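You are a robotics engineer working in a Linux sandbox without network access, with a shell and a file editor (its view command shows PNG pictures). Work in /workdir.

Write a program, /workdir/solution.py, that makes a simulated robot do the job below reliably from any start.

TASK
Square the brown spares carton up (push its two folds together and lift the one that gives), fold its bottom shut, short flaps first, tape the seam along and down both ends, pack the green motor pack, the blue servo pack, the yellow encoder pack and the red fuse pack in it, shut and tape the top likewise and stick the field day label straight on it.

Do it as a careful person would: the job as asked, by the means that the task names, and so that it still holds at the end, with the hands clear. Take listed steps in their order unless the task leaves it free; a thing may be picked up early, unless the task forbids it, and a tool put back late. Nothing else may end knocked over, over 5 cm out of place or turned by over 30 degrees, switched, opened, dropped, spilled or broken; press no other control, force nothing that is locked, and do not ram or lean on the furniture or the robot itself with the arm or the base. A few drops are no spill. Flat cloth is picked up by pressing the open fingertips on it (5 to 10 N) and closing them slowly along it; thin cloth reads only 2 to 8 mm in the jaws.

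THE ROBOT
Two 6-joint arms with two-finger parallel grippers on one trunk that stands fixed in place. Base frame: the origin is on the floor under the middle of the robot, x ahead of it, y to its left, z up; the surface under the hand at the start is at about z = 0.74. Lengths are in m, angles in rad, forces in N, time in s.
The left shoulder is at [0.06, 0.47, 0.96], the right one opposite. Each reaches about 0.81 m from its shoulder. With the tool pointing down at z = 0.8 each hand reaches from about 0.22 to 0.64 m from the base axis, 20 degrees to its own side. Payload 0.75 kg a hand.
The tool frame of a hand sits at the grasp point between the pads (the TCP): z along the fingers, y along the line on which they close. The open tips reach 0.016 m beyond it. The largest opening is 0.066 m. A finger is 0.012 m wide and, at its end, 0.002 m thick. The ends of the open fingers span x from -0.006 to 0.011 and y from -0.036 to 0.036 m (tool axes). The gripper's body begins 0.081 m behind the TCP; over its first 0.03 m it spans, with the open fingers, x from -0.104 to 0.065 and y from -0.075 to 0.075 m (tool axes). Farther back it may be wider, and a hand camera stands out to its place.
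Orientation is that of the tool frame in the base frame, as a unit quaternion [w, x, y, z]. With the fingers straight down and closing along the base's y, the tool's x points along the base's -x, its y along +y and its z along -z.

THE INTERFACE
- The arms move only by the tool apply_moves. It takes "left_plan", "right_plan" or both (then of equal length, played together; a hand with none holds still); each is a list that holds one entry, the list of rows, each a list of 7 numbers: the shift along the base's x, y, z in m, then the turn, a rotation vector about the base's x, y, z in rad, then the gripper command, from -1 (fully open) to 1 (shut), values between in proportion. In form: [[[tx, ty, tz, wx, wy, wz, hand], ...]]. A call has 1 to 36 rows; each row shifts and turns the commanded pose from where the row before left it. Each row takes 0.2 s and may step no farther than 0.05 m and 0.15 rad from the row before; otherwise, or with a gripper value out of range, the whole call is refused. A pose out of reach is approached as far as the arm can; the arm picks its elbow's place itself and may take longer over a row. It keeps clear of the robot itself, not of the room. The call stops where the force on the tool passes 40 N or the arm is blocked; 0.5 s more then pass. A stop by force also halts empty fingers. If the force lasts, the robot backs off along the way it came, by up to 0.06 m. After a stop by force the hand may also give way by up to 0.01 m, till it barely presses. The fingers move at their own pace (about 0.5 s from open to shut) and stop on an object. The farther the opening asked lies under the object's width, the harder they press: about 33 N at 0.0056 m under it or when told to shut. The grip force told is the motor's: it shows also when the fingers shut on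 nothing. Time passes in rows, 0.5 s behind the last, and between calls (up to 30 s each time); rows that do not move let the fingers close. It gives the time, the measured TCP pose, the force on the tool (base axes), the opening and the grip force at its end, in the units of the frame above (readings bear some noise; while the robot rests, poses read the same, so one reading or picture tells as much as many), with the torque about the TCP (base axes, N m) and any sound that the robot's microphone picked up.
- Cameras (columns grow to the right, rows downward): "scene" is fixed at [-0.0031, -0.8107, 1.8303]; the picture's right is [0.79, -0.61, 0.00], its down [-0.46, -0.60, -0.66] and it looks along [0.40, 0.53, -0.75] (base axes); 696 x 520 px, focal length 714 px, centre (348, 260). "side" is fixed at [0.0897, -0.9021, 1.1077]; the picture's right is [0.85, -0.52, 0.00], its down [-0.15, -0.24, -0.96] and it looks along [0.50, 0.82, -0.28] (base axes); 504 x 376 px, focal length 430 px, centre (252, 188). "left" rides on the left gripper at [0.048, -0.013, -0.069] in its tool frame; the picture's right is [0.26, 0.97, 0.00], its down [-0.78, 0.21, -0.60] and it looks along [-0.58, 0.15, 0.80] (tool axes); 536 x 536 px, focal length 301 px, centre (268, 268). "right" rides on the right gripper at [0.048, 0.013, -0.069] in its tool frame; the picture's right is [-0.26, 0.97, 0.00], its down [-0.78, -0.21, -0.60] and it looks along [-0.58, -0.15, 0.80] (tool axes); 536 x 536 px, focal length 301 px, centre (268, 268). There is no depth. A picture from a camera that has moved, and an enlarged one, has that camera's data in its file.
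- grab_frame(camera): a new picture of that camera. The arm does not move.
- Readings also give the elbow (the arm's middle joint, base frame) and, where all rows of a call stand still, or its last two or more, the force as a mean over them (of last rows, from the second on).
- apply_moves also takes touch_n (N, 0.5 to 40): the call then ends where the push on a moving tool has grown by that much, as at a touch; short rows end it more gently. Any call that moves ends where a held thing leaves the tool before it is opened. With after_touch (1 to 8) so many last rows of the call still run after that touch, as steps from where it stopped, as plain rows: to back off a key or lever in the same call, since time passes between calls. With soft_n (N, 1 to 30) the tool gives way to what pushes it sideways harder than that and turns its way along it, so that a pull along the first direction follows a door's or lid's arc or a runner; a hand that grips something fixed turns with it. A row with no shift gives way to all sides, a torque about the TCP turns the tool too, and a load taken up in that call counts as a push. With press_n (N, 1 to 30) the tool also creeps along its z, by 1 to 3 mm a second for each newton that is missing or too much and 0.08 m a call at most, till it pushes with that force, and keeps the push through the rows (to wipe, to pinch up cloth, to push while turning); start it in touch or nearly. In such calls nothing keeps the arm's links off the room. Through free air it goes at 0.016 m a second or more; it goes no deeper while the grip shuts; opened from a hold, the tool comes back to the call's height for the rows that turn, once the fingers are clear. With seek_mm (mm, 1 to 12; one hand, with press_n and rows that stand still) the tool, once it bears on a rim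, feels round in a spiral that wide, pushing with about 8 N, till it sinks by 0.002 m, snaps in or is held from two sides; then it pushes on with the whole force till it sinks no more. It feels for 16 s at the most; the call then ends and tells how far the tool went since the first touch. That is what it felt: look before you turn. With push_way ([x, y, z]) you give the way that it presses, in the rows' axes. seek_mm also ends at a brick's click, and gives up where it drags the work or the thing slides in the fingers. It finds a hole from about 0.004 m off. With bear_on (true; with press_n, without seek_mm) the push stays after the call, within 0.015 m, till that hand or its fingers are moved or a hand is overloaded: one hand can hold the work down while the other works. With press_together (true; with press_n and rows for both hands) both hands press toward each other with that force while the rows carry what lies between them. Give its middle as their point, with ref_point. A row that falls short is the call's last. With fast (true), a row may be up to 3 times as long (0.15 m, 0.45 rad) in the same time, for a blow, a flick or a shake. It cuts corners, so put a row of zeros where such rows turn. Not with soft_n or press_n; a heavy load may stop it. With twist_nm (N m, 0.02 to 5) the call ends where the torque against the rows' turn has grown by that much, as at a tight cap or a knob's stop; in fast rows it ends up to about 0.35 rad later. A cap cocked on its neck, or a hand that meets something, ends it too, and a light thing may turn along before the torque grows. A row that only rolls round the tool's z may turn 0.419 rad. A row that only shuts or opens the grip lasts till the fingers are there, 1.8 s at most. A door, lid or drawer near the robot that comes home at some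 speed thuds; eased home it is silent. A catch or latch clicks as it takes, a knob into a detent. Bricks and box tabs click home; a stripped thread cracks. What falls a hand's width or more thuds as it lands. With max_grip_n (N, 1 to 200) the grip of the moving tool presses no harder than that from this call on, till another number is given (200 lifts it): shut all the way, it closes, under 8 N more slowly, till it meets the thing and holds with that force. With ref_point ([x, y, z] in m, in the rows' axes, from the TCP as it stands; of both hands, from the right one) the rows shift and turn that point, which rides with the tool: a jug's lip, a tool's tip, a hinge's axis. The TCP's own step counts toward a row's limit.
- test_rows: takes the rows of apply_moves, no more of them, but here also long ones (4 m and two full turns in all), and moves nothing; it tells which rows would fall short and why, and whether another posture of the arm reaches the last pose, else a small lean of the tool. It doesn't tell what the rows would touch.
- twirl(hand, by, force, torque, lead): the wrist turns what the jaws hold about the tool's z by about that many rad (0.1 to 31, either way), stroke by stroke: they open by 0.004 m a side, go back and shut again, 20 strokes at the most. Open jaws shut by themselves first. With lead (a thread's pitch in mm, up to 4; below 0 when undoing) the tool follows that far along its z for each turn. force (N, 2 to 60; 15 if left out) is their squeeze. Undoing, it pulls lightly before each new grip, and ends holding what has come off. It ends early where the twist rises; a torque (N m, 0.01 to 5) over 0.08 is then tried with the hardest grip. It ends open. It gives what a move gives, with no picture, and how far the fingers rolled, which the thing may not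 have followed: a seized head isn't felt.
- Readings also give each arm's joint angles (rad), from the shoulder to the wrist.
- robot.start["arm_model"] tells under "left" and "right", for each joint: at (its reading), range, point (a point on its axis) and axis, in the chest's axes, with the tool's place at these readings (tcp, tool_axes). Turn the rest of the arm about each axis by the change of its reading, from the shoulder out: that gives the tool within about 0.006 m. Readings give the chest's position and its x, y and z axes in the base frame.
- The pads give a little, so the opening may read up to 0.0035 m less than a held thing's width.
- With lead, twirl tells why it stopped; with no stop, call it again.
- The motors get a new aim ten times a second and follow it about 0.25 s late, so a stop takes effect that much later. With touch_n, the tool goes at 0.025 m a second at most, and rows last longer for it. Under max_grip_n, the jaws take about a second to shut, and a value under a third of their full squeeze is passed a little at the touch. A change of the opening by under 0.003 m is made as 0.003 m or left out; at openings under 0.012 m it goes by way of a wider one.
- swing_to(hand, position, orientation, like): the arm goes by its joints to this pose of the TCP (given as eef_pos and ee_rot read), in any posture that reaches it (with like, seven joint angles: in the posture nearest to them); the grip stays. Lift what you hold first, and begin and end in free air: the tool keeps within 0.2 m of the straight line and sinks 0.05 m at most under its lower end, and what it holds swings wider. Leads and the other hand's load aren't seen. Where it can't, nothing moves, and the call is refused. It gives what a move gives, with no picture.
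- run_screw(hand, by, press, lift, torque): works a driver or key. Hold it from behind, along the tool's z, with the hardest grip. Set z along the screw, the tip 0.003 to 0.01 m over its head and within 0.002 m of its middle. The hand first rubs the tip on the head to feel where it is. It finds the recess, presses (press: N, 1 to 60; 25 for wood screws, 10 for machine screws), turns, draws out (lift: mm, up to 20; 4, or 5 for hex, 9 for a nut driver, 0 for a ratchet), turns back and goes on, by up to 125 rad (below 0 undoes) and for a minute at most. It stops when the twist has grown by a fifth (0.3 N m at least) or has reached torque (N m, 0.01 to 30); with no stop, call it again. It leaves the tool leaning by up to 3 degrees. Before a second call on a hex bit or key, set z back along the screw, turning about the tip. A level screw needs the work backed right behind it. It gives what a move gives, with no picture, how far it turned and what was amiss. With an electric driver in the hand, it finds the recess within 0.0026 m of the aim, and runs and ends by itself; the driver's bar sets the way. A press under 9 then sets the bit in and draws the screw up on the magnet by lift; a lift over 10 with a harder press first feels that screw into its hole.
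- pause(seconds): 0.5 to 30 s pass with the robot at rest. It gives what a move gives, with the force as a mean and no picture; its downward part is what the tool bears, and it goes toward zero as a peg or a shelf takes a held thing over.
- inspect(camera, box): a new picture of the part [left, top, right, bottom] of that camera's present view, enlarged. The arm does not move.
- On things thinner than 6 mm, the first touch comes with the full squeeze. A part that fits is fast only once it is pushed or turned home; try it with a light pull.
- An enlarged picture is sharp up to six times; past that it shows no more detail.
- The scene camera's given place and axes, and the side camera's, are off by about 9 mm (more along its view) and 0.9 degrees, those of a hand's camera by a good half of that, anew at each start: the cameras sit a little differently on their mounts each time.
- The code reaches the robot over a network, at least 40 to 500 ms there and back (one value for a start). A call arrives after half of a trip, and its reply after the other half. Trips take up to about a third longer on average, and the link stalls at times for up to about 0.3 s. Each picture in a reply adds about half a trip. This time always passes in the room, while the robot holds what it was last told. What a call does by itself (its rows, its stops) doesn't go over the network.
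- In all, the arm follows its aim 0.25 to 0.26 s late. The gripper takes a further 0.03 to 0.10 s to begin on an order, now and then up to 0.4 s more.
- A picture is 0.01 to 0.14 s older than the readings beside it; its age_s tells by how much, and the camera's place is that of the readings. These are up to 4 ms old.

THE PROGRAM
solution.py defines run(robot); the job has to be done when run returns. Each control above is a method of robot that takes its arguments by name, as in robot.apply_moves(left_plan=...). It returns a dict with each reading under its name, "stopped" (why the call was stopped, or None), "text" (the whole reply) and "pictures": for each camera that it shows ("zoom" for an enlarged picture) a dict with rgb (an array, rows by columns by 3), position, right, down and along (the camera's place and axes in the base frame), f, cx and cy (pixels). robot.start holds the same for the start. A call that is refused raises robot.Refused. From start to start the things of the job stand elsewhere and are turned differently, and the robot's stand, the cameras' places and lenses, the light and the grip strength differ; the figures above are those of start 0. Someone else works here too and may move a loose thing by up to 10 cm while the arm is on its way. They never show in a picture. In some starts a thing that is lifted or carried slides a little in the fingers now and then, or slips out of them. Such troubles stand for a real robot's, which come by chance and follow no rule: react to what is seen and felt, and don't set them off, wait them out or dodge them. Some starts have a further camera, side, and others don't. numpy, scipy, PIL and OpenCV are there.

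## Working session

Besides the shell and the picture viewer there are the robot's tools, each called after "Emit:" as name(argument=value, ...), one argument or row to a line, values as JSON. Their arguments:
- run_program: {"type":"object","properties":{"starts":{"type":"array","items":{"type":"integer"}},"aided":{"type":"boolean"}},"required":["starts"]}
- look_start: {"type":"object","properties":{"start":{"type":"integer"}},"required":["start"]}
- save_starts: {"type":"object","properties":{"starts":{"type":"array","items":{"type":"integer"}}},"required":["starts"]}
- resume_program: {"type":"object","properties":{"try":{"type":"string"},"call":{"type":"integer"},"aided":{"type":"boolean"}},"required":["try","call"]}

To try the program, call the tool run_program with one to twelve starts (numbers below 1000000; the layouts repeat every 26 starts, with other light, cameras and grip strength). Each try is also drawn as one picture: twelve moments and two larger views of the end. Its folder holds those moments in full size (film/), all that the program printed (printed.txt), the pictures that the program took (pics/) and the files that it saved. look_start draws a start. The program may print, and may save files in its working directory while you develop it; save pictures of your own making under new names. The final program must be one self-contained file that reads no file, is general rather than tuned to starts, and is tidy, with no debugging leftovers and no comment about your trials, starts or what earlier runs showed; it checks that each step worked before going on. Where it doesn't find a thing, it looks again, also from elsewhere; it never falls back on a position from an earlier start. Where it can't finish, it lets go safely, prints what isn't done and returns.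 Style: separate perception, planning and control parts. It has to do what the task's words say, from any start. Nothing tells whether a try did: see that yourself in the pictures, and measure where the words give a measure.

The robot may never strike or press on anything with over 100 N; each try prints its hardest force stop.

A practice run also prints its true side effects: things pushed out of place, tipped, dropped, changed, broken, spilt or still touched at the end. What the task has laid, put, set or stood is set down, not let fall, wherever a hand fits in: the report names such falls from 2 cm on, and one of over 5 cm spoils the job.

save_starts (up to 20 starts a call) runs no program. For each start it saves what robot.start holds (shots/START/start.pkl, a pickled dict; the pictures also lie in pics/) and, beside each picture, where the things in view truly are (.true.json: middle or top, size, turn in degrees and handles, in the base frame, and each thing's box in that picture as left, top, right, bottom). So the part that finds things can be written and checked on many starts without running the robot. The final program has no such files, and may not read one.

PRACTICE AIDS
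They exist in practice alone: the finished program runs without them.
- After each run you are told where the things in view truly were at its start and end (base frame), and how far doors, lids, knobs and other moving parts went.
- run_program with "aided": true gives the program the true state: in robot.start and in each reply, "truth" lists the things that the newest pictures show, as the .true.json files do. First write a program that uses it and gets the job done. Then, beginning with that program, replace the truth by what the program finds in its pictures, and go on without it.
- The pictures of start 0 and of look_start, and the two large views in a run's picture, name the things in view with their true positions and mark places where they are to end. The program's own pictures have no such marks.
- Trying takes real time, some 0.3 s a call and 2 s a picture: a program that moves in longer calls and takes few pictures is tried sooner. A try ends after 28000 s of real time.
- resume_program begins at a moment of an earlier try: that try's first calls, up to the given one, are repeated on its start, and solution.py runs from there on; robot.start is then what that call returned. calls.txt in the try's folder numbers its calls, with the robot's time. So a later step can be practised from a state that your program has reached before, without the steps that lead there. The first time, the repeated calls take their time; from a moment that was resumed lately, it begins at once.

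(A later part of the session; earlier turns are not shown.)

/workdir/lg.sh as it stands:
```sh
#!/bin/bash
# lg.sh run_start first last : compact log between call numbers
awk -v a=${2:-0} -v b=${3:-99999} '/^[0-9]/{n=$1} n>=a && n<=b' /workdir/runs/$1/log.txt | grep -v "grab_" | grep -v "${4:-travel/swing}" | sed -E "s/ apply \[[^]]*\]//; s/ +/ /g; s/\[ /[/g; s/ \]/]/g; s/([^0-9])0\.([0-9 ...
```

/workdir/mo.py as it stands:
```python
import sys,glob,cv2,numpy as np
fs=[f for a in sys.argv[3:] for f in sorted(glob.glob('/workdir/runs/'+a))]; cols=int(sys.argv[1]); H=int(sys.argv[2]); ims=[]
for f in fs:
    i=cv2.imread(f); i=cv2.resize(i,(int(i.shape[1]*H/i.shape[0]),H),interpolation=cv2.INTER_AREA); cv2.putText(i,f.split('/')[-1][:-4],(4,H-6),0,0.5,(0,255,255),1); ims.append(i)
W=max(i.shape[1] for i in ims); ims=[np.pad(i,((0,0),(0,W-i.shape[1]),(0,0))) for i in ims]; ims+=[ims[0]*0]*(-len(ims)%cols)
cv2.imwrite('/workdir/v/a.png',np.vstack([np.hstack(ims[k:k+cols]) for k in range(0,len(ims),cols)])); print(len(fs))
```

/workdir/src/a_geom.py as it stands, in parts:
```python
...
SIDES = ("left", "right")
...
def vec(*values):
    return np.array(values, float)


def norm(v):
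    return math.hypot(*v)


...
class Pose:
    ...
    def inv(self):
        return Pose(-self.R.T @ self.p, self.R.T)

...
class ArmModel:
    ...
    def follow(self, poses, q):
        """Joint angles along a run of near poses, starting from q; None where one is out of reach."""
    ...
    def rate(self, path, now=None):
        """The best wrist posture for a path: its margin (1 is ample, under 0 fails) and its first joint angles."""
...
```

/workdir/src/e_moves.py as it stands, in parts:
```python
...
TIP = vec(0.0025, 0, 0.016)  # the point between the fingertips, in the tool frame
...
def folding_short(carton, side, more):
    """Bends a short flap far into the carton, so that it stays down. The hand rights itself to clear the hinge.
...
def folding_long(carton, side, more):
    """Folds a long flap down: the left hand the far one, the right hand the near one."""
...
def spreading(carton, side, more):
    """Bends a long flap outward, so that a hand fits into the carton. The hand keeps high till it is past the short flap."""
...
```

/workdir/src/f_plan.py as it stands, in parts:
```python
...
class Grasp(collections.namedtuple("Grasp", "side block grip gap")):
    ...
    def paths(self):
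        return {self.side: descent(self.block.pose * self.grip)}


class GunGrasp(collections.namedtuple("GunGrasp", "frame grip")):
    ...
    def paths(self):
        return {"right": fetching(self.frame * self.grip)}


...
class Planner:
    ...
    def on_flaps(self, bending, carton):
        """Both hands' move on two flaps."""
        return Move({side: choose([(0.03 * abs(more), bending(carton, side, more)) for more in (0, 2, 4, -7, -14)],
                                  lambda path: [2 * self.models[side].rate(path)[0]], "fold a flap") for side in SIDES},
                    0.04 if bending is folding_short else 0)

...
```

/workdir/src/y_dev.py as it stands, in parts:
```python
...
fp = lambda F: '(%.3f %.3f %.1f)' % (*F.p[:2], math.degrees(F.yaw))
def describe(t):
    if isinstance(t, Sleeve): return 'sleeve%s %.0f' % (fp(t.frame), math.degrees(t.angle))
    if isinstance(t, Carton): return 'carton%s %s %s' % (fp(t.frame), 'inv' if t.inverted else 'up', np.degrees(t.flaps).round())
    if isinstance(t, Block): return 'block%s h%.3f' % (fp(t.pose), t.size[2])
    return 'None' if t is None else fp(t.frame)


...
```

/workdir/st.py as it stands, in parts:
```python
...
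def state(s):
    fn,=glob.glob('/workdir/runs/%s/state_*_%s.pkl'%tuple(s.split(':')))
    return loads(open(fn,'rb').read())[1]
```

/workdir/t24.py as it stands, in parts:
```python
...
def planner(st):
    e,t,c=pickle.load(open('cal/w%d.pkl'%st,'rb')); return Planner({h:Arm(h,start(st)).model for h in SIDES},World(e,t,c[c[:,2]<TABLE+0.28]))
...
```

```bash
cd /workdir; cat st.py lib.py mk.sh; cat exp/q2.py; cat > t42.py <<'E'
from st import *
for s in ('085_start0:188','085_start5:226'):
    J=state(s); c=J.carton; print(describe(c))
    for side in SIDES:
        print(side,[(m,round(J.planner.models[side].rate(folding_short(c,side,m))[0],2)) for m in (0,2,4,6,8,-7,-14)])
        for m in (0,4):
            p=folding_short(c,side,m)[-4]; L=c.frame.inv()
            print('  tip',L(p(TIP))-(0,0,c.hinge),'rail',L(p(vec(0,0.075,-0.081)))-(0,0,c.hinge))
        print('  spread',[(m,round(J.planner.models[side].rate(spreading(c,side,m))[0],2)) for m in (0,2,4,6,8,12,-7,-14)])
E
python3 t42.py; ls runs/085_start0 | head -50
```

```text
exec(open('lib.py').read())
import sys,time
class Refused(Exception): pass
def state(s):
    fn,=glob.glob('/workdir/runs/%s/state_*_%s.pkl'%tuple(s.split(':')))
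    return loads(open(fn,'rb').read())[1]
import glob,re
for f in sorted(glob.glob('/workdir/src/[a-y]_*.py')): exec(open(f).read())
def gridded(im,hx,hy,step,every=0.01,c=(0,0)):
    im=im.copy()
    for x in np.arange(math.ceil((c[0]-hx)/every)*every,c[0]+hx,every):
        u=int(round((x-c[0]+hx)/step)); cv2.line(im,(u,0),(u,8),(255,255,0),1); cv2.putText(im,'%d'%round(x*1000),(u-10,20),0,0.33,(255,255,0))
        for y in np.arange(math.ceil((c[1]-hy)/every)*every,c[1]+hy,every):
            v=int(round((hy-y+c[1])/step)); im[max(v-1,0):v+1,max(u-1,0):u+1]=(255,255,0); cv2.putText(im,'%d'%round(y*1000),(0,v+3),0,0.33,(255,255,0))
    return im
def out(ims,fn='/workdir/v/a.png',cols=None):
    H=max(i.shape[0] for i in ims); W=max(i.shape[1] for i in ims); cols=cols or len(ims)
    ims=[np.pad(i if i.ndim==3 else np.dstack([i]*3),((0,H-i.shape[0]),(0,W-i.shape[1]),(0,0))) for i in ims]; ims+=[ims[0]*0]*(-len(ims)%cols)
    cv2.imwrite(fn,np.vstack([np.hstack(ims[k:k+cols]) for k in range(0,len(ims),cols)])[...,::-1])
def truth(st):
    T={}
    for f in glob.glob('/workdir/shots/%d/pics/*.true.json'%st):
        for t in json.load(open(f))['things']: T[t['name'].replace('brown spares ','')]=t
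    return T
def start(st): return pickle.load(open('/workdir/shots/%d/start.pkl'%st,'rb'))
SH=vec(0.006,0,0)
SIZE={'green motor pack':PACKS['green'],'blue servo pack':PACKS['blue'],'yellow encoder pack':PACKS['yellow'],'red fuse pack':PACKS['red']}
from types import SimpleNamespace as NS
SV=[0,2,3,5,8,9,11,12,13,17,20,24]
def survey(st,cal=True):
    S=pickle.load(open('/workdir/runs/056_start%d/shots.pkl'%st,'rb')); s=start(st)
    V=[View(x['pic'],x['camera'],NS(read=x['read'],reported=Pose(*x['reported']),gap=0.066) if x['read'] is not None else None) for x in S]
    C=Calibration({h:Arm(h,s).model for h in SIDES})
    if cal:
        C.errors=pickle.load(open('/workdir/cal/e%d.pkl'%st,'rb'))
        for v in V: C.place(v)
    return V,C
def flat_truth(st):
    T=truth(st)['carton inside']; y=rad(T['yaw']); R=turn(Z,y)
    return Pose(vec(T['top'][0],T['top'][1],0.74)+R@vec(0.075,0.045,0)+SH,R)
def pack_truth(st,n):
    t=truth(st).get(n)
    return None if t is None else flat_pose(*t['centre'],rad(t['yaw'])).shifted(SH)
def vis(v,P):
    u=v.project(P); ok=(u>2).all(-1)&(u<np.array(v.rgb.shape[1::-1])-3).all(-1)&(v.pose.inv()(P)[...,2]>0.02); ui=u[ok].round().astype(int); ok2=v.clear[ui[:,1],ui[:,0]]>0
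    return v.rgb[ui[ok2,1],ui[ok2,0]].astype(float)

def sights(st):
    V,C=survey(st); g={c:white_balance([v for v in V if v.camera==c]) for c in C.CAMERAS}
    return [Sight(v,g[v.camera]) for v in V]
def draw(im,v,pieces,col=(255,0,255)):
    for p in pieces:
        if (v.pose.inv()(p)[:,2]>0.01).all(): cv2.polylines(im,[cv2.convexHull((v.project(p)*16).astype(np.int32))],True,col,1,cv2.LINE_AA,4)
    return im
#!/bin/bash
# mk.sh exp/file.py : dev build
cd /workdir; cat src/[a-x]_*.py src/y_dev.py $1 > solution.py; python3 -m py_compile solution.py
def hook(job,tap):
    self=job; rig=job.rig
    self.arrange()
    move = self.approach("carton", lambda: self.planner.on_flaps(folding_short, self.carton))
    self.reach(part(move, 1, 2))
    for a,b in ((2,4),(4,5),(5,6),(6,7),(7,9),(9,12),(12,15),(15,19)):
        rig.go(part(move,a,b),0.045); snap(tap,'k%d'%b,'scene',job.carton.frame((0,0,0.15)),0.5); tap.say(b,true_carton(tap))
    rig.pause(8); rig.go(part(move,-3),0.08); snap(tap,'out','scene',job.carton.frame((0,0,0.15)),0.5); tap.say(b,true_carton(tap))
    return True
def run(robot):
    dev_run(robot, hook=hook, state={15:'080_start15:187'})
carton(0.397 -0.179 31.4) inv [24.  4.  1.  1.]
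left [(0, 0.03), (2, 0.33), (4, 0.63), (6, 0.93), (8, 1.22), (-7, -1.02), (-14, -1.05)]
  tip [-0.     0.093 -0.035] rail [0.075 0.115 0.059]
  tip [-0.     0.093 -0.035] rail [0.075 0.122 0.058]
  spread [(0, 0.54), (2, 0.83), (4, np.float64(0.74)), (6, np.float64(0.5)), (8, np.float64(0.32)), (12, np.float64(0.24)), (-7, -1.01), (-14, -1.03)]
right [(0, 1.63), (2, 1.58), (4, 1.53), (6, 1.48), (8, 1.43), (-7, 1.79), (-14, 1.96)]
  tip [ 0.    -0.093 -0.035] rail [-0.075 -0.115  0.059]
  tip [ 0.    -0.093 -0.035] rail [-0.075 -0.122  0.058]
  spread [(0, 3.37), (2, 3.4), (4, 3.42), (6, 3.44), (8, 3.45), (12, 3.46), (-7, 3.24), (-14, 3.05)]
carton(0.397 -0.180 31.4) inv [-1.  3. -1. -1.]
left [(0, -1.0), (2, 0.29), (4, 0.59), (6, 0.89), (8, 1.19), (-7, -1.02), (-14, -1.05)]
  tip [-0.     0.093 -0.035] rail [0.075 0.115 0.059]
  tip [-0.     0.093 -0.035] rail [0.075 0.122 0.058]
  spread [(0, 0.51), (2, 0.8), (4, np.float64(0.74)), (6, np.float64(0.51)), (8, np.float64(0.32)), (12, np.float64(0.23)), (-7, -1.01), (-14, -1.03)]
right [(0, 1.63), (2, 1.58), (4, 1.53), (6, 1.48), (8, 1.43), (-7, 1.8), (-14, 1.97)]
  tip [ 0.    -0.093 -0.035] rail [-0.075 -0.115  0.059]
  tip [ 0.    -0.093 -0.035] rail [-0.075 -0.122  0.058]
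  spread [(0, 3.38), (2, 3.4), (4, 3.42), (6, 3.44), (8, 3.45), (12, 3.46), (-7, 3.25), (-14, 3.07)]
calls.txt
f_050_find_pack.pkl
f_065_find_pack.pkl
f_068_find_pack.pkl
f_082_find_pack.pkl
f_084_find_pack.pkl
f_100_find_pack.pkl
f_104_find_pack.pkl
f_119_find_pack.pkl
f_132_find_sleeve.pkl
f_136_find_sleeve.pkl
f_164_find_sleeve.pkl
f_187_find_carton.pkl
f_206_find_carton.pkl
f_234_find_carton.pkl
film
film.png
log.txt
pics
printed.txt
s_188_c.png
s_207_c.png
s_219_fail.png
s_235_fail.png
s_238_fail.png
s_241_fail.png
s_244_fail.png
solution.py
state_00_0.pkl
state_01_100.pkl
state_01_119.pkl
state_01_48.pkl
state_01_65.pkl
state_01_82.pkl
state_02_132.pkl
state_02_136.pkl
state_03_164.pkl
state_04_188.pkl
state_05_207.pkl
state_05_223.pkl
state_05_237.pkl
state_05_240.pkl
state_05_243.pkl
```

```bash
cd /workdir; for s in 3 4 6 7 9; do echo "== $s"; awk '/STEP 13/{f=1} /STEP 15/{f=0} f' runs/085_start$s/log.txt | grep  "bend/pause\|find_carton" | cut -c1-200; done; echo; for s in 1 2 3 4 5 6 7 9; do echo "== $s"; awk '/STEP 5 /{f=1} /STEP 6/{f=0} f' runs/085_start$s/log.txt | grep  "bend/pause\|find_carton" | head -3| cut -c1-200;  awk '/STEP 8 /{f=1} /STEP 9/{f=0} f' runs/085_start$s/log.txt | grep  "bend/pause\|find_carton" | head -3| cut -c1-200; done
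```

```text
== 3
588 pause {'seconds': 10} t=938.5 g/bend/pause |l p[ 0.357 -0.087  0.827] e[0 2 2] f[ 3 -7  7] g40 |r p[ 0.443 -0.251  0.829] e[-3  4  4] f[-2  7  6] g40
# find_carton  carton(0.401 -0.168 27.6) up [ 90.  90. -73. -74.] 0.1s TRUE in [0.404, -0.165, 0.748] y-63.0 tNone bb=90 bt=-66 bw=92 ft=-70 lb=89 lt=94 lw=87 rt=94 rw=87
621 pause {'seconds': 8} t=991.2 g/bend/pause |l p[ 0.401 -0.111  0.861] e[ 5  6 -1] f[ 1  2 14] g0 |r p[ 0.359 -0.13   0.862] e[ 0 -2 -2] f[-7 -9 10] g0
# find_carton  carton(0.402 -0.170 29.9) up [90. 90. 44. 43.] 0.2s TRUE in [0.406, -0.163, 0.748] y-60.0 tNone bb=90 bt=42 bw=92 ft=40 lb=89 lt=94 lw=87 rt=94 rw=87
== 4
601 pause {'seconds': 10} t=1129.8 g/bend/pause |l p[ 0.364 -0.089  0.828] e[ 1 -1  3] f[ 10 -17   5] g40 |r p[ 0.441 -0.237  0.836] e[-7 18 11] f[-6 12 14] g40
# find_carton  carton(0.405 -0.170 27.0) up [ 90.  90. -69. -69.] 0.1s TRUE in [0.398, -0.166, 0.748] y-64.0 tNone bb=90 bt=-67 bw=92 ft=-71 lb=89 lt=94 lw=87 rt=79 rw=87
# find_carton  carton(0.445 -0.232 24.8) up [ -1.   9.   5. -60.] 0.4s TRUE in [0.355, -0.262, 0.818] y-65.0 tNone bb=89 bt=-8 bw=89 fb=90 lb=89 lt=82 lw=90 rb=89 rw=90
# find_carton  carton(0.409 -0.188 26.3) up [  4.  20. -10.   1.] 0.2s TRUE in [0.336, -0.214, 0.818] y-64.0 tNone bb=89 bt=-8 bw=89 fb=90 lb=89 lt=82 lw=90 rb=89 rw=90
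== 6
562 pause {'seconds': 10} t=949.7 g/bend/pause |l p[ 0.352 -0.091  0.825] e[2 2 0] f[ 4 -9  3] g40 |r p[ 0.435 -0.252  0.828] e[-2  8  3] f[-6  7 10] g40
# find_carton  carton(0.393 -0.173 27.3) up [ 90.  90. -70. -70.] 0.2s TRUE in [0.386, -0.165, 0.748] y-63.0 tNone bb=90 bt=-65 bw=92 ft=-68 lb=89 lt=94 lw=87 rt=94 rw=87
582 pause {'seconds': 8} t=988.0 g/bend/pause |l p[ 0.393 -0.12   0.865] e[5 2 3] f[ 4  0 15] g0 |r p[ 0.351 -0.135  0.863] e[-1 -2 -1] f[-7 -6  8] g0
# find_carton  carton(0.394 -0.172 29.0) up [90. 84. 44. 42.] 0.2s TRUE in [0.387, -0.164, 0.748] y-61.0 tNone bt=43 bw=92 fb=90 ft=41 lb=89 lt=94 lw=87 rt=94 rw=87
== 7
549 pause {'seconds': 10} t=955.9 g/bend/pause |l p[ 0.344 -0.097  0.828] e[1 1 3] f[  5 -10   6] g40 |r p[ 0.43  -0.258  0.828] e[-1  7  3] f[-6  7 10] g40
# find_carton  carton(0.384 -0.179 27.9) up [ 90.  90. -68. -69.] 0.2s TRUE in [0.381, -0.178, 0.748] y-63.0 tNone bb=90 bt=-66 bw=92 ft=-68 lb=89 lt=94 lw=87 rt=94 rw=87
# find_carton  carton(0.392 -0.180 27.7) up [ 90.  90. -68. -68.] 0.2s TRUE in [0.389, -0.179, 0.748] y-63.0 tNone bb=90 bt=-66 bw=92 ft=-68 lb=89 lt=94 lw=87 rt=94 rw=87
592 pause {'seconds': 8} t=1030.9 g/bend/pause |l p[ 0.389 -0.125  0.86 ] e[ 3  3 -2] f[ 1  2 15] g0 |r p[ 0.347 -0.14   0.864] e[-3  0  0] f[-7 -8 12] g0
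# find_carton  carton(0.392 -0.183 29.7) up [90. 90. 43. 43.] 0.2s TRUE in [0.387, -0.181, 0.748] y-61.0 tNone bb=90 bt=43 bw=92 ft=41 lb=89 lt=94 lw=87 rt=94 rw=87
== 9
616 pause {'seconds': 10} t=977.2 g/bend/pause |l p[ 0.349 -0.089  0.828] e[1 2 3] f[ 4 -8  4] g40 |r p[ 0.427 -0.253  0.825] e[-4  7  0] f[-6  8 11] g40
# find_carton  carton(0.390 -0.173 26.1) up [ 90.  90. -72. -70.] 0.1s TRUE in [0.387, -0.173, 0.748] y-65.0 tNone bb=90 bt=-65 bw=92 ft=-72 lb=89 lt=94 lw=87 rt=93 rw=87
649 pause {'seconds': 8} t=1029.6 g/bend/pause |l p[ 0.395 -0.112  0.864] e[9 9 2] f[-2 14 23] g0 |r p[ 0.352 -0.136  0.867] e[ 3 -4  2] f[-6 -9 16] g0
# find_carton  carton(0.358 -0.212 43.3) up [48. 53. -2.  6.] 0.2s TRUE in [0.355, -0.213, 0.748] y-48.0 tNone bb=89 bt=6 bw=92 ft=0 lb=89 lt=94 lw=87 rt=93 rw=87
# find_carton  carton(0.338 -0.213 27.7) up [24. 52. -1.  7.] 0.2s TRUE in [0.336, -0.214, 0.748] y-63.0 tNone bb=89 bt=6 bw=92 ft=0 lb=89 lt=94 lw=87 rt=93 rw=87
693 pause {'seconds': 8} t=1095.3 g/bend/pause |l p[ 0.34  -0.157  0.866] e[8 4 3] f[ 1  1 15] g0 |r p[ 0.292 -0.175  0.864] e[-3 -1  0] f[-7 -8 15] g0
# find_carton  carton(0.335 -0.216 29.4) up [24. 80. 39. 40.] 0.2s TRUE in [0.333, -0.215, 0.748] y-62.0 tNone bb=90 bt=43 bw=92 ft=39 lb=89 lt=94 lw=87 rt=93 rw=87

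== 1
220 pause {'seconds': 8} t=381.3 g/bend/pause |l p[ 0.413 -0.102  0.931] e[ 8  4 -3] f[ 1  1 12] g0 |r p[ 0.373 -0.127  0.934] e[ 0 -2 -3] f[-1 -2 12] g0
# find_carton  carton(0.431 -0.153 46.9) inv [90. 90. 54. 67.] 0.1s TRUE in [0.428, -0.149, 0.911] y-43.0 tNone bb=52 bt=1 bw=91 fb=52 lb=90 lt=0 lw=88 rb=88 rw=88
== 2
204 pause {'seconds': 8} t=352.5 g/bend/pause |l p[ 0.392 -0.125  0.936] e[6 2 2] f[ 1 -1 16] g0 |r p[ 0.349 -0.142  0.936] e[-3  1 -1] f[-1 -2 13] g0
# find_carton  carton(0.407 -0.180 42.6) inv [90. 90. 54. 66.] 0.2s TRUE in [0.402, -0.178, 0.911] y-48.0 tNone bb=52 bt=1 bw=90 fb=52 lb=89 lt=0 lw=89 rb=87 rw=89
330 pause {'seconds': 3} t=582.5 g/bend/pause |l p[ 0.469 -0.042  0.824] e[ -7   6 -19] f[2 1 4] g0 |r p[ 0.253 -0.196  0.842] e[-3 -3 -4] f[-3  0  6] g0
# find_carton  carton(0.392 -0.180 28.3) up [ -7.   1. -68. -68.] 0.2s TRUE in [0.387, -0.178, 0.748] y-62.0 tNone bb=90 bt=-65 bw=90 ft=-69 lb=89 lt=0 lw=89 rt=0 rw=89
== 3
281 pause {'seconds': 8} t=449.7 g/bend/pause |l p[ 0.393 -0.118  0.935] e[6 6 1] f[ 1  0 14] g0 |r p[ 0.349 -0.14   0.935] e[-4 -1 -3] f[-2 -2 12] g0
# find_carton  carton(0.410 -0.170 43.5) inv [90. 90. 53. 55.] 0.1s TRUE in [0.414, -0.166, 0.911] y-46.0 tNone bb=53 bt=1 bw=92 fb=52 lb=91 lt=0 lw=87 rb=93 rw=87
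406 pause {'seconds': 3} t=674.3 g/bend/pause |l p[ 0.475 -0.043  0.824] e[ -7   4 -19] f[2 0 4] g0 |r p[ 0.255 -0.191  0.84 ] e[-4 -4 -6] f[-2 -1  6] g0
# find_carton  carton(0.398 -0.177 28.3) up [ 30.   0. -74. -74.] 0.2s TRUE in [0.401, -0.172, 0.748] y-62.0 tNone bb=90 bt=-66 bw=92 ft=-70 lb=89 lt=0 lw=87 rt=0 rw=87
== 4
275 pause {'seconds': 8} t=526.0 g/bend/pause |l p[ 0.401 -0.122  0.939] e[5 1 5] f[ 2 -1 16] g0 |r p[ 0.36  -0.138  0.939] e[-1  0  2] f[-1 -2 16] g0
# find_carton  carton(0.415 -0.172 40.6) inv [81. 81. 51. 52.] 0.2s TRUE in [0.408, -0.166, 0.911] y-49.0 tNone bb=53 bt=1 bw=91 fb=52 lb=89 lt=0 lw=88 rb=93 rw=88
424 pause {'seconds': 3} t=823.2 g/bend/pause |l p[ 0.479 -0.043  0.825] e[ -5   8 -18] f[2 1 3] g0 |r p[ 0.261 -0.191  0.843] e[ 0 -1 -3] f[-1  1  5] g0
# find_carton  carton(0.399 -0.179 27.3) up [ 22.   1. -69. -69.] 0.2s TRUE in [0.392, -0.174, 0.748] y-64.0 tNone bb=90 bt=-67 bw=92 ft=-71 lb=89 lt=0 lw=87 rt=0 rw=87
== 5
# find_carton  carton(0.402 -0.179 34.3) inv [90. 90. -0. -1.] 0.1s TRUE in [0.397, -0.172, 0.911] y-57.0 tNone bb=0 bw=92 fb=1 ft=1 lb=88 lt=0 lw=87 rb=84 rw=87
279 pause {'seconds': 8} t=552.8 g/bend/pause |l p[ 0.413 -0.109  0.933] e[24 18 -1] f[ 4  3 15] g0 |r p[ 0.353 -0.148  0.931] e[-2 -4 -7] f[ 0 -1  8] g0
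# find_carton  carton(0.375 -0.206 52.3) inv [56. 33. 16. 53.] 0.2s TRUE in [0.374, -0.204, 0.911] y-36.0 tNone bb=16 bt=-1 bw=92 fb=42 lb=88 lt=0 lw=88 rb=86 rw=88
== 6
247 pause {'seconds': 8} t=419.8 g/bend/pause |l p[ 0.387 -0.12   0.939] e[7 5 4] f[ 3  0 14] g0 |r p[ 0.345 -0.141  0.936] e[ 0 -2 -1] f[-1 -3 14] g0
# find_carton  carton(0.395 -0.177 37.6) inv [83. 86. 54. 52.] 0.2s TRUE in [0.387, -0.17, 0.911] y-53.0 tNone bb=53 bt=1 bw=90 fb=53 lb=89 lt=0 lw=89 rb=94 rw=89
375 pause {'seconds': 3} t=667.2 g/bend/pause |l p[ 0.468 -0.046  0.83 ] e[ -5   6 -13] f[2 1 4] g0 |r p[ 0.247 -0.192  0.841] e[-3 -2 -4] f[-3  0  5] g0
# find_carton  carton(0.389 -0.180 27.4) up [-12.   2. -71. -72.] 0.2s TRUE in [0.38, -0.172, 0.748] y-63.0 tNone bt=-65 bw=92 fb=90 ft=-68 lb=89 lt=0 lw=87 rt=0 rw=87
== 7
225 pause {'seconds': 8} t=397.8 g/bend/pause |l p[ 0.386 -0.122  0.934] e[5 4 0] f[ 0  2 13] g0 |r p[ 0.345 -0.143  0.937] e[-2  0 -1] f[-2 -3 15] g0
# find_carton  carton(0.405 -0.174 46.9) inv [90. 90. 54. 68.] 0.2s TRUE in [0.402, -0.174, 0.911] y-44.0 tNone bb=52 bt=1 bw=92 fb=52 lb=89 lt=0 lw=88 rb=88 rw=88
351 pause {'seconds': 3} t=638.4 g/bend/pause |l p[ 0.473 -0.043  0.826] e[ -6   4 -17] f[2 2 4] g0 |r p[ 0.254 -0.189  0.842] e[-2 -1 -4] f[-2  1  6] g0
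# find_carton  carton(0.391 -0.180 28.0) up [ -5.  -1. -69. -69.] 0.2s TRUE in [0.386, -0.179, 0.748] y-63.0 tNone bb=90 bt=-66 bw=92 ft=-69 lb=89 lt=0 lw=87 rt=0 rw=87
== 9
259 pause {'seconds': 8} t=419.1 g/bend/pause |l p[ 0.382 -0.121  0.939] e[6 4 5] f[ 1  1 15] g0 |r p[ 0.342 -0.144  0.938] e[ 0 -4  1] f[-2 -4 14] g0
# find_carton  carton(0.391 -0.172 38.3) inv [86. 81. 53. 50.] 0.2s TRUE in [0.39, -0.175, 0.911] y-52.0 tNone bb=52 bt=1 bw=91 fb=52 lb=89 lt=0 lw=88 rb=88 rw=88
386 pause {'seconds': 3} t=648.8 g/bend/pause |l p[ 0.467 -0.043  0.823] e[ -6   6 -20] f[2 0 4] g0 |r p[ 0.247 -0.189  0.843] e[-3  0 -3] f[-2  0  6] g0
# find_carton  carton(0.385 -0.179 26.3) up [ 29.  -1. -70. -70.] 0.2s TRUE in [0.382, -0.18, 0.748] y-65.0 tNone bb=90 bt=-65 bw=92 ft=-72 lb=89 lt=0 lw=87 rt=0 rw=87
```

```bash
cd /workdir; W=250 ./lg.sh 085_start9 620 662; ls runs/085_start9/*.png | tail -12
```

```text
622 986s begin/travel/set_jaws |r p[.256 -.295 1.099] e[-2 -2 0] f[2 2 0] g66
# find_carton carton(.390 -.173 26.1) up [90. 90. -72. -70.] .1s TRUE in [.387, -.173, .748] y-65.0 tNone bb=90 bt=-65 bw=92 ft=-72 lb=89 lt=94 lw=87 rt=93 rw=87
624 inspe {'camera': 'scene', 'box': [155, 171, 504, 432]} 986s g/<lambda>/snap
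# STEP 14 folding its long top flaps 624
626 990s begin/travel/set_jaws |l p[.529 -.053 .919] e[6 1 5] f[-1 0 2] g0
628 995s begin/travel/set_jaws |r p[.212 -.2 .916] e[0 -1 -2] f[0 0 1] g0
632 997s g/bend/reach |l p[.53 -.052 .848] e[7 2 5] f[1 0 3] g0 |r p[.209 -.2 .848] e[-2 -1 -1] f[2 0 2] g0
633 998s bend/reach/settle |l p[.528 -.049 .841] e[6 5 -2] f[9 -4 -1] g0 |r p[.211 -.2 .846] e[-1 -1 -2] f[-4 -5 2] g0
634 999s bend/reach/settle |l p[.528 -.047 .84] e[5 7 -3] f[9 -3 -1] g0 |r p[.213 -.198 .851] e[1 1 3] f[-2 -1 -1] g0
# TROUBLE a hand is held up on its way
636 1003s rec/recover/withdraw |l p[.52 -.03 1.02] e[1 1 -7] f[0 0 -2] g0
637 swing {'hand': 'left'} 1004s withdraw/take_over/jump |l p[.521 -.029 1.02] e[1 2 -7] f[0 -1 0] g0
638 1007s rec/recover/withdraw |r p[.222 -.21 1.032] e[1 0 2] f[0 0 -2] g0
639 swing {'hand': 'right'} 1008s withdraw/take_over/jump |r p[.222 -.21 1.033] e[1 1 3] f[0 0 0] g0
645 1012s g/bend/reach |l p[.527 -.052 .851] e[5 2 7] f[3 0 2] g0 |r p[.212 -.2 .849] e[0 -1 0] f[0 1 1] g0
646 1013s bend/reach/settle |l p[.526 -.052 .845] e[3 2 1] f[2 0 3] g0
647 1014s bend/reach/settle |l p[.526 -.051 .843] e[4 3 0] f[-2 5 2] g0
648 1020s fold_long/g/bend |l p[.393 -.113 .864] e[8 8 2] f[-4 17 23] g0 |r p[.35 -.136 .867] e[1 -4 3] f[-9 -11 17] g0
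649 pause {'seconds': 8} 1029s g/bend/pause |l p[.395 -.112 .864] e[9 9 2] f[-2 14 23] g0 |r p[.352 -.136 .867] e[3 -4 2] f[-6 -9 16] g0
650 1032s fold_long/g/bend |l p[.42 -.105 .965] e[1 0 -4] f[1 0 -2] g0 |r p[.314 -.149 .969] e[-1 -1 -3] f[0 -1 -3] g0
652 1035s begin/travel/set_jaws |l p[.29 .02 1.066] e[1 -2 -2] f[2 -5 0] g66
655 1040s begin/travel/set_jaws |r p[.257 -.293 1.108] e[-1 -1 5] f[0 0 -2] g66
# find_carton carton(.358 -.212 43.3) up [48. 53. -2. 6.] .2s TRUE in [.355, -.213, .748] y-48.0 tNone bb=89 bt=6 bw=92 ft=0 lb=89 lt=94 lw=87 rt=93 rw=87
657 inspe {'camera': 'scene', 'box': [191, 167, 538, 427]} 1040s g/<lambda>/snap
# TROUBLE a long flap doesn't stay down
659 swing {'hand': 'left'} 1042s withdraw/take_over/jump |l p[.29 .021 1.067] e[0 -2 -1] f[0 0 0] g66
660 swing {'hand': 'right'} 1043s withdraw/take_over/jump |r p[.257 -.292 1.109] e[-1 -1 5] f[1 1 -1] g66
662 1045s begin/travel/set_jaws |l p[.245 -.095 1.007] e[-3 0 -2] f[0 -2 2] g45
runs/085_start9/s_394_c.png
runs/085_start9/s_465_fail.png
runs/085_start9/s_501_fail.png
runs/085_start9/s_517_fail.png
runs/085_start9/s_624_c.png
runs/085_start9/s_635_fail.png
runs/085_start9/s_657_c.png
runs/085_start9/s_658_fail.png
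runs/085_start9/s_681_c.png
runs/085_start9/s_701_c.png
runs/085_start9/s_722_c.png
runs/085_start9/s_736_fail.png
```

```bash
cd /workdir; sed -n 630,636p runs/085_start9/calls.txt | cut -c1-300; cat > t42.py <<'E'
from st import *
J=state('085_start9:624'); c=J.carton; print(describe(c))
a=J.rig['left']; m=a.model; print(m.ranges.T, a.offsets)
mv=J.planner.on_flaps(folding_long,c)
for side in SIDES:
    print(side,[(k,round(J.planner.models[side].rate(folding_long(c,side,k))[0],2)) for k in (0,2,4,6,8,-7,-14)])
P=mv.paths['left']; q=m.rate(P,a.aimed)[1]
for p,q in zip(P,m.follow(P,q)): print(p.p,q, 'slack %.3f'%(m.upper+m.fore-norm(p.p-m.hand*p.R[:,2]-m.shoulder)))
E
python3 t42.py; ls runs/085_start9/film runs/085_start9/pics | tail -30
```

```text
630 995.9 s grab_frame
631 996.1 s grab_frame
632 997.6 s apply_moves
633 998.7 s apply_moves
634 999.5 s apply_moves
635 999.6 s grab_frame
636 1003.2 s apply_moves
carton(0.390 -0.173 26.1) up [ 90.  90. -72. -70.]
[[-3.054 -1.815  0.035 -3.054 -1.833 -3.054]
 [ 3.054  1.222  3.107  3.054  2.199  3.054]] [ 0.01  -0.013  0.016 -0.063  0.014 -0.02 ]
left [(0, np.float64(-0.08)), (2, np.float64(-0.24)), (4, np.float64(-0.17)), (6, np.float64(-0.03)), (8, np.float64(0.12)), (-7, np.float64(0.94)), (-14, 0.64)]
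right [(0, 3.14), (2, 3.1), (4, 3.07), (6, 3.03), (8, 3.01), (-7, np.float64(2.94)), (-14, np.float64(2.87))]
[ 0.522 -0.054  0.913] [ 0.777  0.85   0.944  0.458  0.589 -0.621] slack 0.042
[ 0.522 -0.054  0.843] [ 0.777  0.946  1.     0.592  0.456 -0.774] slack 0.048
[ 0.513 -0.058  0.843] [ 0.794  0.933  1.027  0.586  0.436 -0.761] slack 0.052
[ 0.508 -0.061  0.868] [ 0.804  0.886  1.031  0.527  0.468 -0.691] slack 0.052
[ 0.496 -0.067  0.89 ] [ 0.828  0.839  1.047  0.467  0.485 -0.615] slack 0.054
[ 0.478 -0.076  0.906] [ 0.864  0.796  1.073  0.406  0.485 -0.534] slack 0.057
[ 0.456 -0.087  0.914] [ 0.908  0.764  1.105  0.344  0.47  -0.449] slack 0.062
[ 0.436 -0.097  0.914] [ 0.949  0.747  1.135  0.288  0.446 -0.373] slack 0.066
[ 0.418 -0.105  0.909] [ 0.986  0.743  1.161  0.239  0.415 -0.307] slack 0.069
[ 0.403 -0.113  0.898] [ 1.018  0.751  1.186  0.196  0.376 -0.249] slack 0.073
[ 0.391 -0.118  0.881] [ 1.042  0.771  1.207  0.166  0.332 -0.207] slack 0.076
[ 0.385 -0.121  0.862] [ 1.055  0.8    1.221  0.157  0.288 -0.192] slack 0.078
[ 0.391 -0.118  0.882] [ 1.042  0.77   1.207  0.166  0.333 -0.207] slack 0.076
[ 0.419 -0.105  0.91 ] [ 0.984  0.743  1.16   0.242  0.417 -0.31 ] slack 0.069
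[ 0.419 -0.105  0.97 ] [ 0.984  0.681  1.067  0.181  0.569 -0.242] slack 0.057
731_right.json
731_right.png
732_scene.json
732_scene.png
741_left.json
741_left.png
744_right.json
744_right.png
745_zoom.json
745_zoom.png
750_left.json
750_left.png
751_right.json
751_right.png
752_scene.json
752_scene.png
762_left.json
762_left.png
765_right.json
765_right.png
766_zoom.json
766_zoom.png
768_right.json
768_right.png
771_right.json
771_right.png
772_scene.json
772_scene.png
780_scene.json
780_scene.png
```

```bash
cd /workdir; grep -H "STOP=" runs/08[0-6]_start*/log.txt | grep -v "force" | sed -E 's/runs\///; s/\/log.txt//; s/ +/ /g' | cut -c1-260; echo; grep -c "take/set_jaws" runs/085_start*/log.txt; cat runs/085_start9/printed.txt | head -30
```

```text
080_start4:197 apply [('l', 35), ('r', 35)] t=398.2 attempt/square/raise_walls STOP=stopped in row 30 (right hand): the arm was blocked; the commanded pose is now the measured one |l p[ 0.377 -0.077 0.755] e[4 4 0] f[ 1 -2 0] g0 |r p[ 0.458 -0.425 0.903] e[ 27
080_start4:223 apply [('l', 35), ('r', 35)] t=451.2 attempt/square/raise_walls STOP=stopped in row 30 (right hand): the arm was blocked; the commanded pose is now the measured one |l p[ 0.366 -0.062 0.755] e[5 3 0] f[ 0 -1 0] g0 |r p[ 0.458 -0.407 0.903] e[ 31
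080_start6:57 apply [('l', 6)] t=105.8 lower/travel/swing STOP=stopped in row 4 (left hand): the held thing left the tool; the commanded pose is now the measured one |l p[0.333 0.197 0.877] e[ 43 -111 10] f[ 0 -1 1] g41 || stopped in row 4 (left hand): the hel
085_start0:218 apply [('l', 20), ('r', 20)] t=346.1 fold_long/g/bend STOP=stopped in row 15 (left hand): the arm was blocked; the commanded pose is now the measured one |l p[ 0.461 -0.071 0.969] e[76 53 34] f[-1 4 -1] g0 |r p[ 0.338 -0.155 0.986] e[-13 -14 49]
085_start1:93 apply [('l', 13)] t=159.2 lower/travel/swing STOP=stopped in row 1 (left hand): the held thing left the tool; the commanded pose is now the measured one |l p[0.406 0.021 0.865] e[ -1 -440 1] f[0 0 0] g38 || stopped in row 1 (left hand): the held 
085_start3:55 apply [('l', 5)] t=98.9 make_room/park/take STOP=stopped in row 5 (left hand): the held thing left the tool; the commanded pose is now the measured one |l p[0.343 0.164 0.869] e[ 1 -2 1] f[ 2 -2 -1] g40 || stopped in row 5 (left hand): the held t
085_start4:671 apply [('l', 20), ('r', 20)] t=1245.6 fold_long/g/bend STOP=stopped in row 11 (left hand): the arm was blocked; the commanded pose is now the measured one |l p[ 0.504 -0.068 0.906] e[99 68 44] f[-2 4 -1] g0 |r p[ 0.327 -0.162 0.917] e[-41 -15 52
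085_start4:685 apply [('l', 20), ('r', 20)] t=1265.1 fold_long/g/bend STOP=stopped in row 12 (left hand): the arm was blocked; the commanded pose is now the measured one |l p[ 0.491 -0.079 0.894] e[87 57 31] f[ 3 -4 1] g0 |r p[ 0.329 -0.156 0.916] e[-38 -10 52
085_start5:113 apply [('r', 5)] t=221.4 park/hand_over/take STOP=stopped in row 5 (right hand): the held thing left the tool; the commanded pose is now the measured one |r p[ 0.356 -0.11 0.864] e[ 1 0 -5] f[ 1 0 -2] g34 || stopped in row 5 (right hand): the he
085_start7:507 apply [('r', 5)] t=879.7 lower/travel/swing STOP=stopped in row 4 (right hand): the held thing left the tool; the commanded pose is now the measured one |r p[0.322 0.006 1.01 ] e[ 7 17 -50] f[ 0 0 -2] g30 || stopped in row 4 (right hand): the he
085_start9:464 apply [('r', 5)] t=755.3 attempt/pack/take STOP=stopped in row 5 (right hand): the held thing left the tool; the commanded pose is now the measured one |r p[0.329 0.017 0.862] e[ 1 0 -2] f[ 0 0 -2] g38 || stopped in row 5 (right hand): the held 
085_start9:516 apply [('l', 5)] t=829.4 pack/hand_over/take STOP=stopped in row 5 (left hand): the held thing left the tool; the commanded pose is now the measured one |l p[0.583 0.324 0.865] e[ 0 0 -2] f[ 0 0 -3] g40 || stopped in row 5 (left hand): the held 
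085_start9:735 apply [('r', 36)] t=1157.2 begin/travel/swing STOP=stopped in row 20 (right hand): the held thing left the tool; the commanded pose is now the measured one |r p[ 0.455 -0.548 1.049] e[ 10 -125 -1] f[0 0 0] g0 || heard: thud; stopped in row 20 (r
086_start9:757 apply [('r', 13)] t=1163.4 travel/swing/swing STOP=stopped in row 7 (right hand): the held thing left the tool; the commanded pose is now the measured one |r p[ 0.454 -0.553 1.048] e[ 3 -42 8] f[0 0 0] g0 || heard: thud; stopped in row 7 (right 

runs/085_start0/log.txt:4
runs/085_start1/log.txt:4
runs/085_start2/log.txt:9
runs/085_start3/log.txt:14
runs/085_start4/log.txt:13
runs/085_start5/log.txt:6
runs/085_start6/log.txt:12
runs/085_start7/log.txt:12
runs/085_start9/log.txt:17
Trouble in packing the blue pack: stopped in row 5 (right hand): the held thing left the tool; the commanded pose is now the measured one.
Trouble in packing the yellow pack: the jaws missed the yellow pack.
Trouble in packing the yellow pack: stopped in row 5 (left hand): the held thing left the tool; the commanded pose is now the measured one.
Trouble in folding its long top flaps: a hand is held up on its way.
Trouble in folding its long top flaps: a long flap doesn't stay down.
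Trouble in taping its top: stopped in row 20 (right hand): the held thing left the tool; the commanded pose is now the measured one.
```

```bash
cd /workdir; W=210 ./lg.sh 085_start9 661 735 "travel/s"; python3 - <<'E'
from st import *
J=state('085_start9:624'); print(fp(J.work))
E
```

```text
668 1052s g/carry/reach |l p[.262 -.107 .85] e[2 1 1] f[0 1 1] g45 |r p[.458 -.316 .849] e[2 -1 0] f[0 0 1] g45
669 1053s carry/reach/settle |l p[.26 -.11 .851] e[0 -2 2] f[-1 6 1] g45 |r p[.454 -.315 .847] e[-1 0 -2] f[5 2 -1] g45
670 1054s carry/reach/settle |l p[.26 -.108 .847] e[-1 1 -1] f[0 -2 1] g45 |r p[.455 -.315 .849] e[-1 0 0] f[-1 0 -3] g45
671 1056s slide/g/carry |l p[.263 -.129 .837] e[-13 -5 -1] f[-13 19 2] g45 |r p[.441 -.309 .841] e[0 -9 2] f[13 -10 -2] g45
672 1058s slide/g/carry |l p[.328 -.077 .831] e[-1 -1 -8] f[-2 4 -2] g45 |r p[.453 -.297 .84] e[3 -13 2] f[10 -11 -2] g45
673 1059s slide/g/carry |l p[.329 -.077 .831] e[-1 -1 -6] f[-6 9 0] g45 |r p[.451 -.298 .837] e[1 -14 0] f[9 -13 1] g45
674 1062s slide/g/carry |l p[.309 -.041 1.005] e[-1 0 -3] f[1 0 -3] g45 |r p[.471 -.321 1.01] e[0 -2 1] f[1 0 -3] g45
# find_carton carton(.338 -.213 27.7) up [24. 52. -1. 7.] .2s TRUE in [.336, -.214, .748] y-63.0 tNone bb=89 bt=6 bw=92 ft=0 lb=89 lt=94 lw=87 rt=93 rw=87
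681 inspe {'camera': 'scene', 'box': [200, 173, 551, 435]} 1069s g/<lambda>/snap
689 1080s g/bend/reach |l p[.423 -.115 .914] e[3 1 3] f[0 -1 1] g0 |r p[.208 -.22 .913] e[-1 -1 -1] f[1 -1 2] g0
690 1081s bend/reach/settle |l p[.417 -.117 .91] e[-3 -1 -1] f[-1 3 1] g0 |r p[.211 -.218 .913] e[2 0 -1] f[-1 -1 0] g0
691 1082s bend/reach/settle |l p[.419 -.116 .911] e[0 0 0] f[-4 6 0] g0 |r p[.208 -.218 .916] e[-1 0 2] f[2 3 -1] g0
692 1086s fold_long/g/bend |l p[.338 -.157 .865] e[7 4 3] f[0 0 16] g0 |r p[.292 -.175 .865] e[-3 -2 0] f[-8 -10 16] g0
693 pause {'seconds': 8} 1095s g/bend/pause |l p[.34 -.157 .866] e[8 4 3] f[1 1 15] g0 |r p[.292 -.175 .864] e[-3 -1 0] f[-7 -8 15] g0
694 1098s fold_long/g/bend |l p[.365 -.145 .963] e[0 0 -7] f[1 -1 -2] g0 |r p[.261 -.19 .971] e[-1 1 0] f[0 1 -2] g0
# find_carton carton(.335 -.216 29.4) up [24. 80. 39. 40.] .2s TRUE in [.333, -.215, .748] y-62.0 tNone bb=90 bt=43 bw=92 ft=39 lb=89 lt=94 lw=87 rt=93 rw=87
701 inspe {'camera': 'scene', 'box': [203, 173, 553, 434]} 1105s g/<lambda>/snap
# STEP 15 taping its top 701
709 1116s g/carry/reach |l p[.27 -.089 .85] e[4 2 2] f[0 -1 1] g45 |r p[.407 -.344 .845] e[-1 0 -1] f[1 0 2] g45
710 1116s carry/reach/settle |l p[.264 -.093 .85] e[-1 -2 2] f[-2 6 2] g45
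711 1117s carry/reach/settle |l p[.263 -.092 .848] e[-2 -1 -1] f[2 -3 1] g45 |r p[.407 -.344 .844] e[0 0 -1] f[3 0 -2] g45
712 1119s slide/g/carry |l p[.269 -.113 .835] e[-8 -2 -4] f[-10 20 2] g45 |r p[.397 -.336 .835] e[0 -11 -1] f[11 -16 0] g45
713 1122s slide/g/carry |l p[.327 -.08 .835] e[-3 -5 -4] f[-1 2 -1] g45 |r p[.456 -.302 .838] e[4 -14 3] f[2 -12 1] g45
714 1122s slide/g/carry |l p[.328 -.08 .835] e[-2 -5 -2] f[-5 9 0] g45 |r p[.458 -.301 .836] e[5 -13 3] f[3 -12 1] g45
715 1126s slide/g/carry |l p[.31 -.041 1.006] e[1 1 -3] f[1 0 -3] g45 |r p[.472 -.323 1.003] e[0 0 -3] f[1 -1 -2] g45
# find_carton carton(.339 -.215 28.3) up [15. 90. 41. 90.] .2s TRUE in [.336, -.214, .748] y-63.0 tNone bb=90 bt=43 bw=92 ft=38 lb=89 lt=94 lw=87 rt=93 rw=87
722 inspe {'camera': 'scene', 'box': [201, 172, 551, 433]} 1133s g/<lambda>/snap
# find_gun (.506 -.676 2.6) .2s 
729 1142s tape/take_gun/reach |r p[.47 -.695 .796] e[0 0 0] f[1 0 2] g52
730 1143s attempt/tape/take_gun |r p[.472 -.696 .763] e[1 -1 2] f[-2 2 3] g52
731 1144s tape/take_gun/set_jaws |r p[.473 -.697 .763] e[3 -1 2] f[-4 3 4] g22
732 1148s attempt/tape/take_gun |r p[.472 -.697 .931] e[2 -2 0] f[0 0 -8] g22
# TROUBLE stopped in row 20 (right hand): the held thing left the tool; 
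(0.390 -0.180 30.0)
```

```bash
cd /workdir; python3 mo.py 3 420 "085_start9/s_624_c.png" "085_start9/s_657_c.png" "085_start9/s_681_c.png" "085_start9/s_701_c.png" "085_start9/s_722_c.png" "085_start9/s_736_fail.png"; python3 - <<'E'
from st import *
J=state('085_start9:624'); print(J.planner.world.edge)
E
```

```text
6
0.2800000000000001
```

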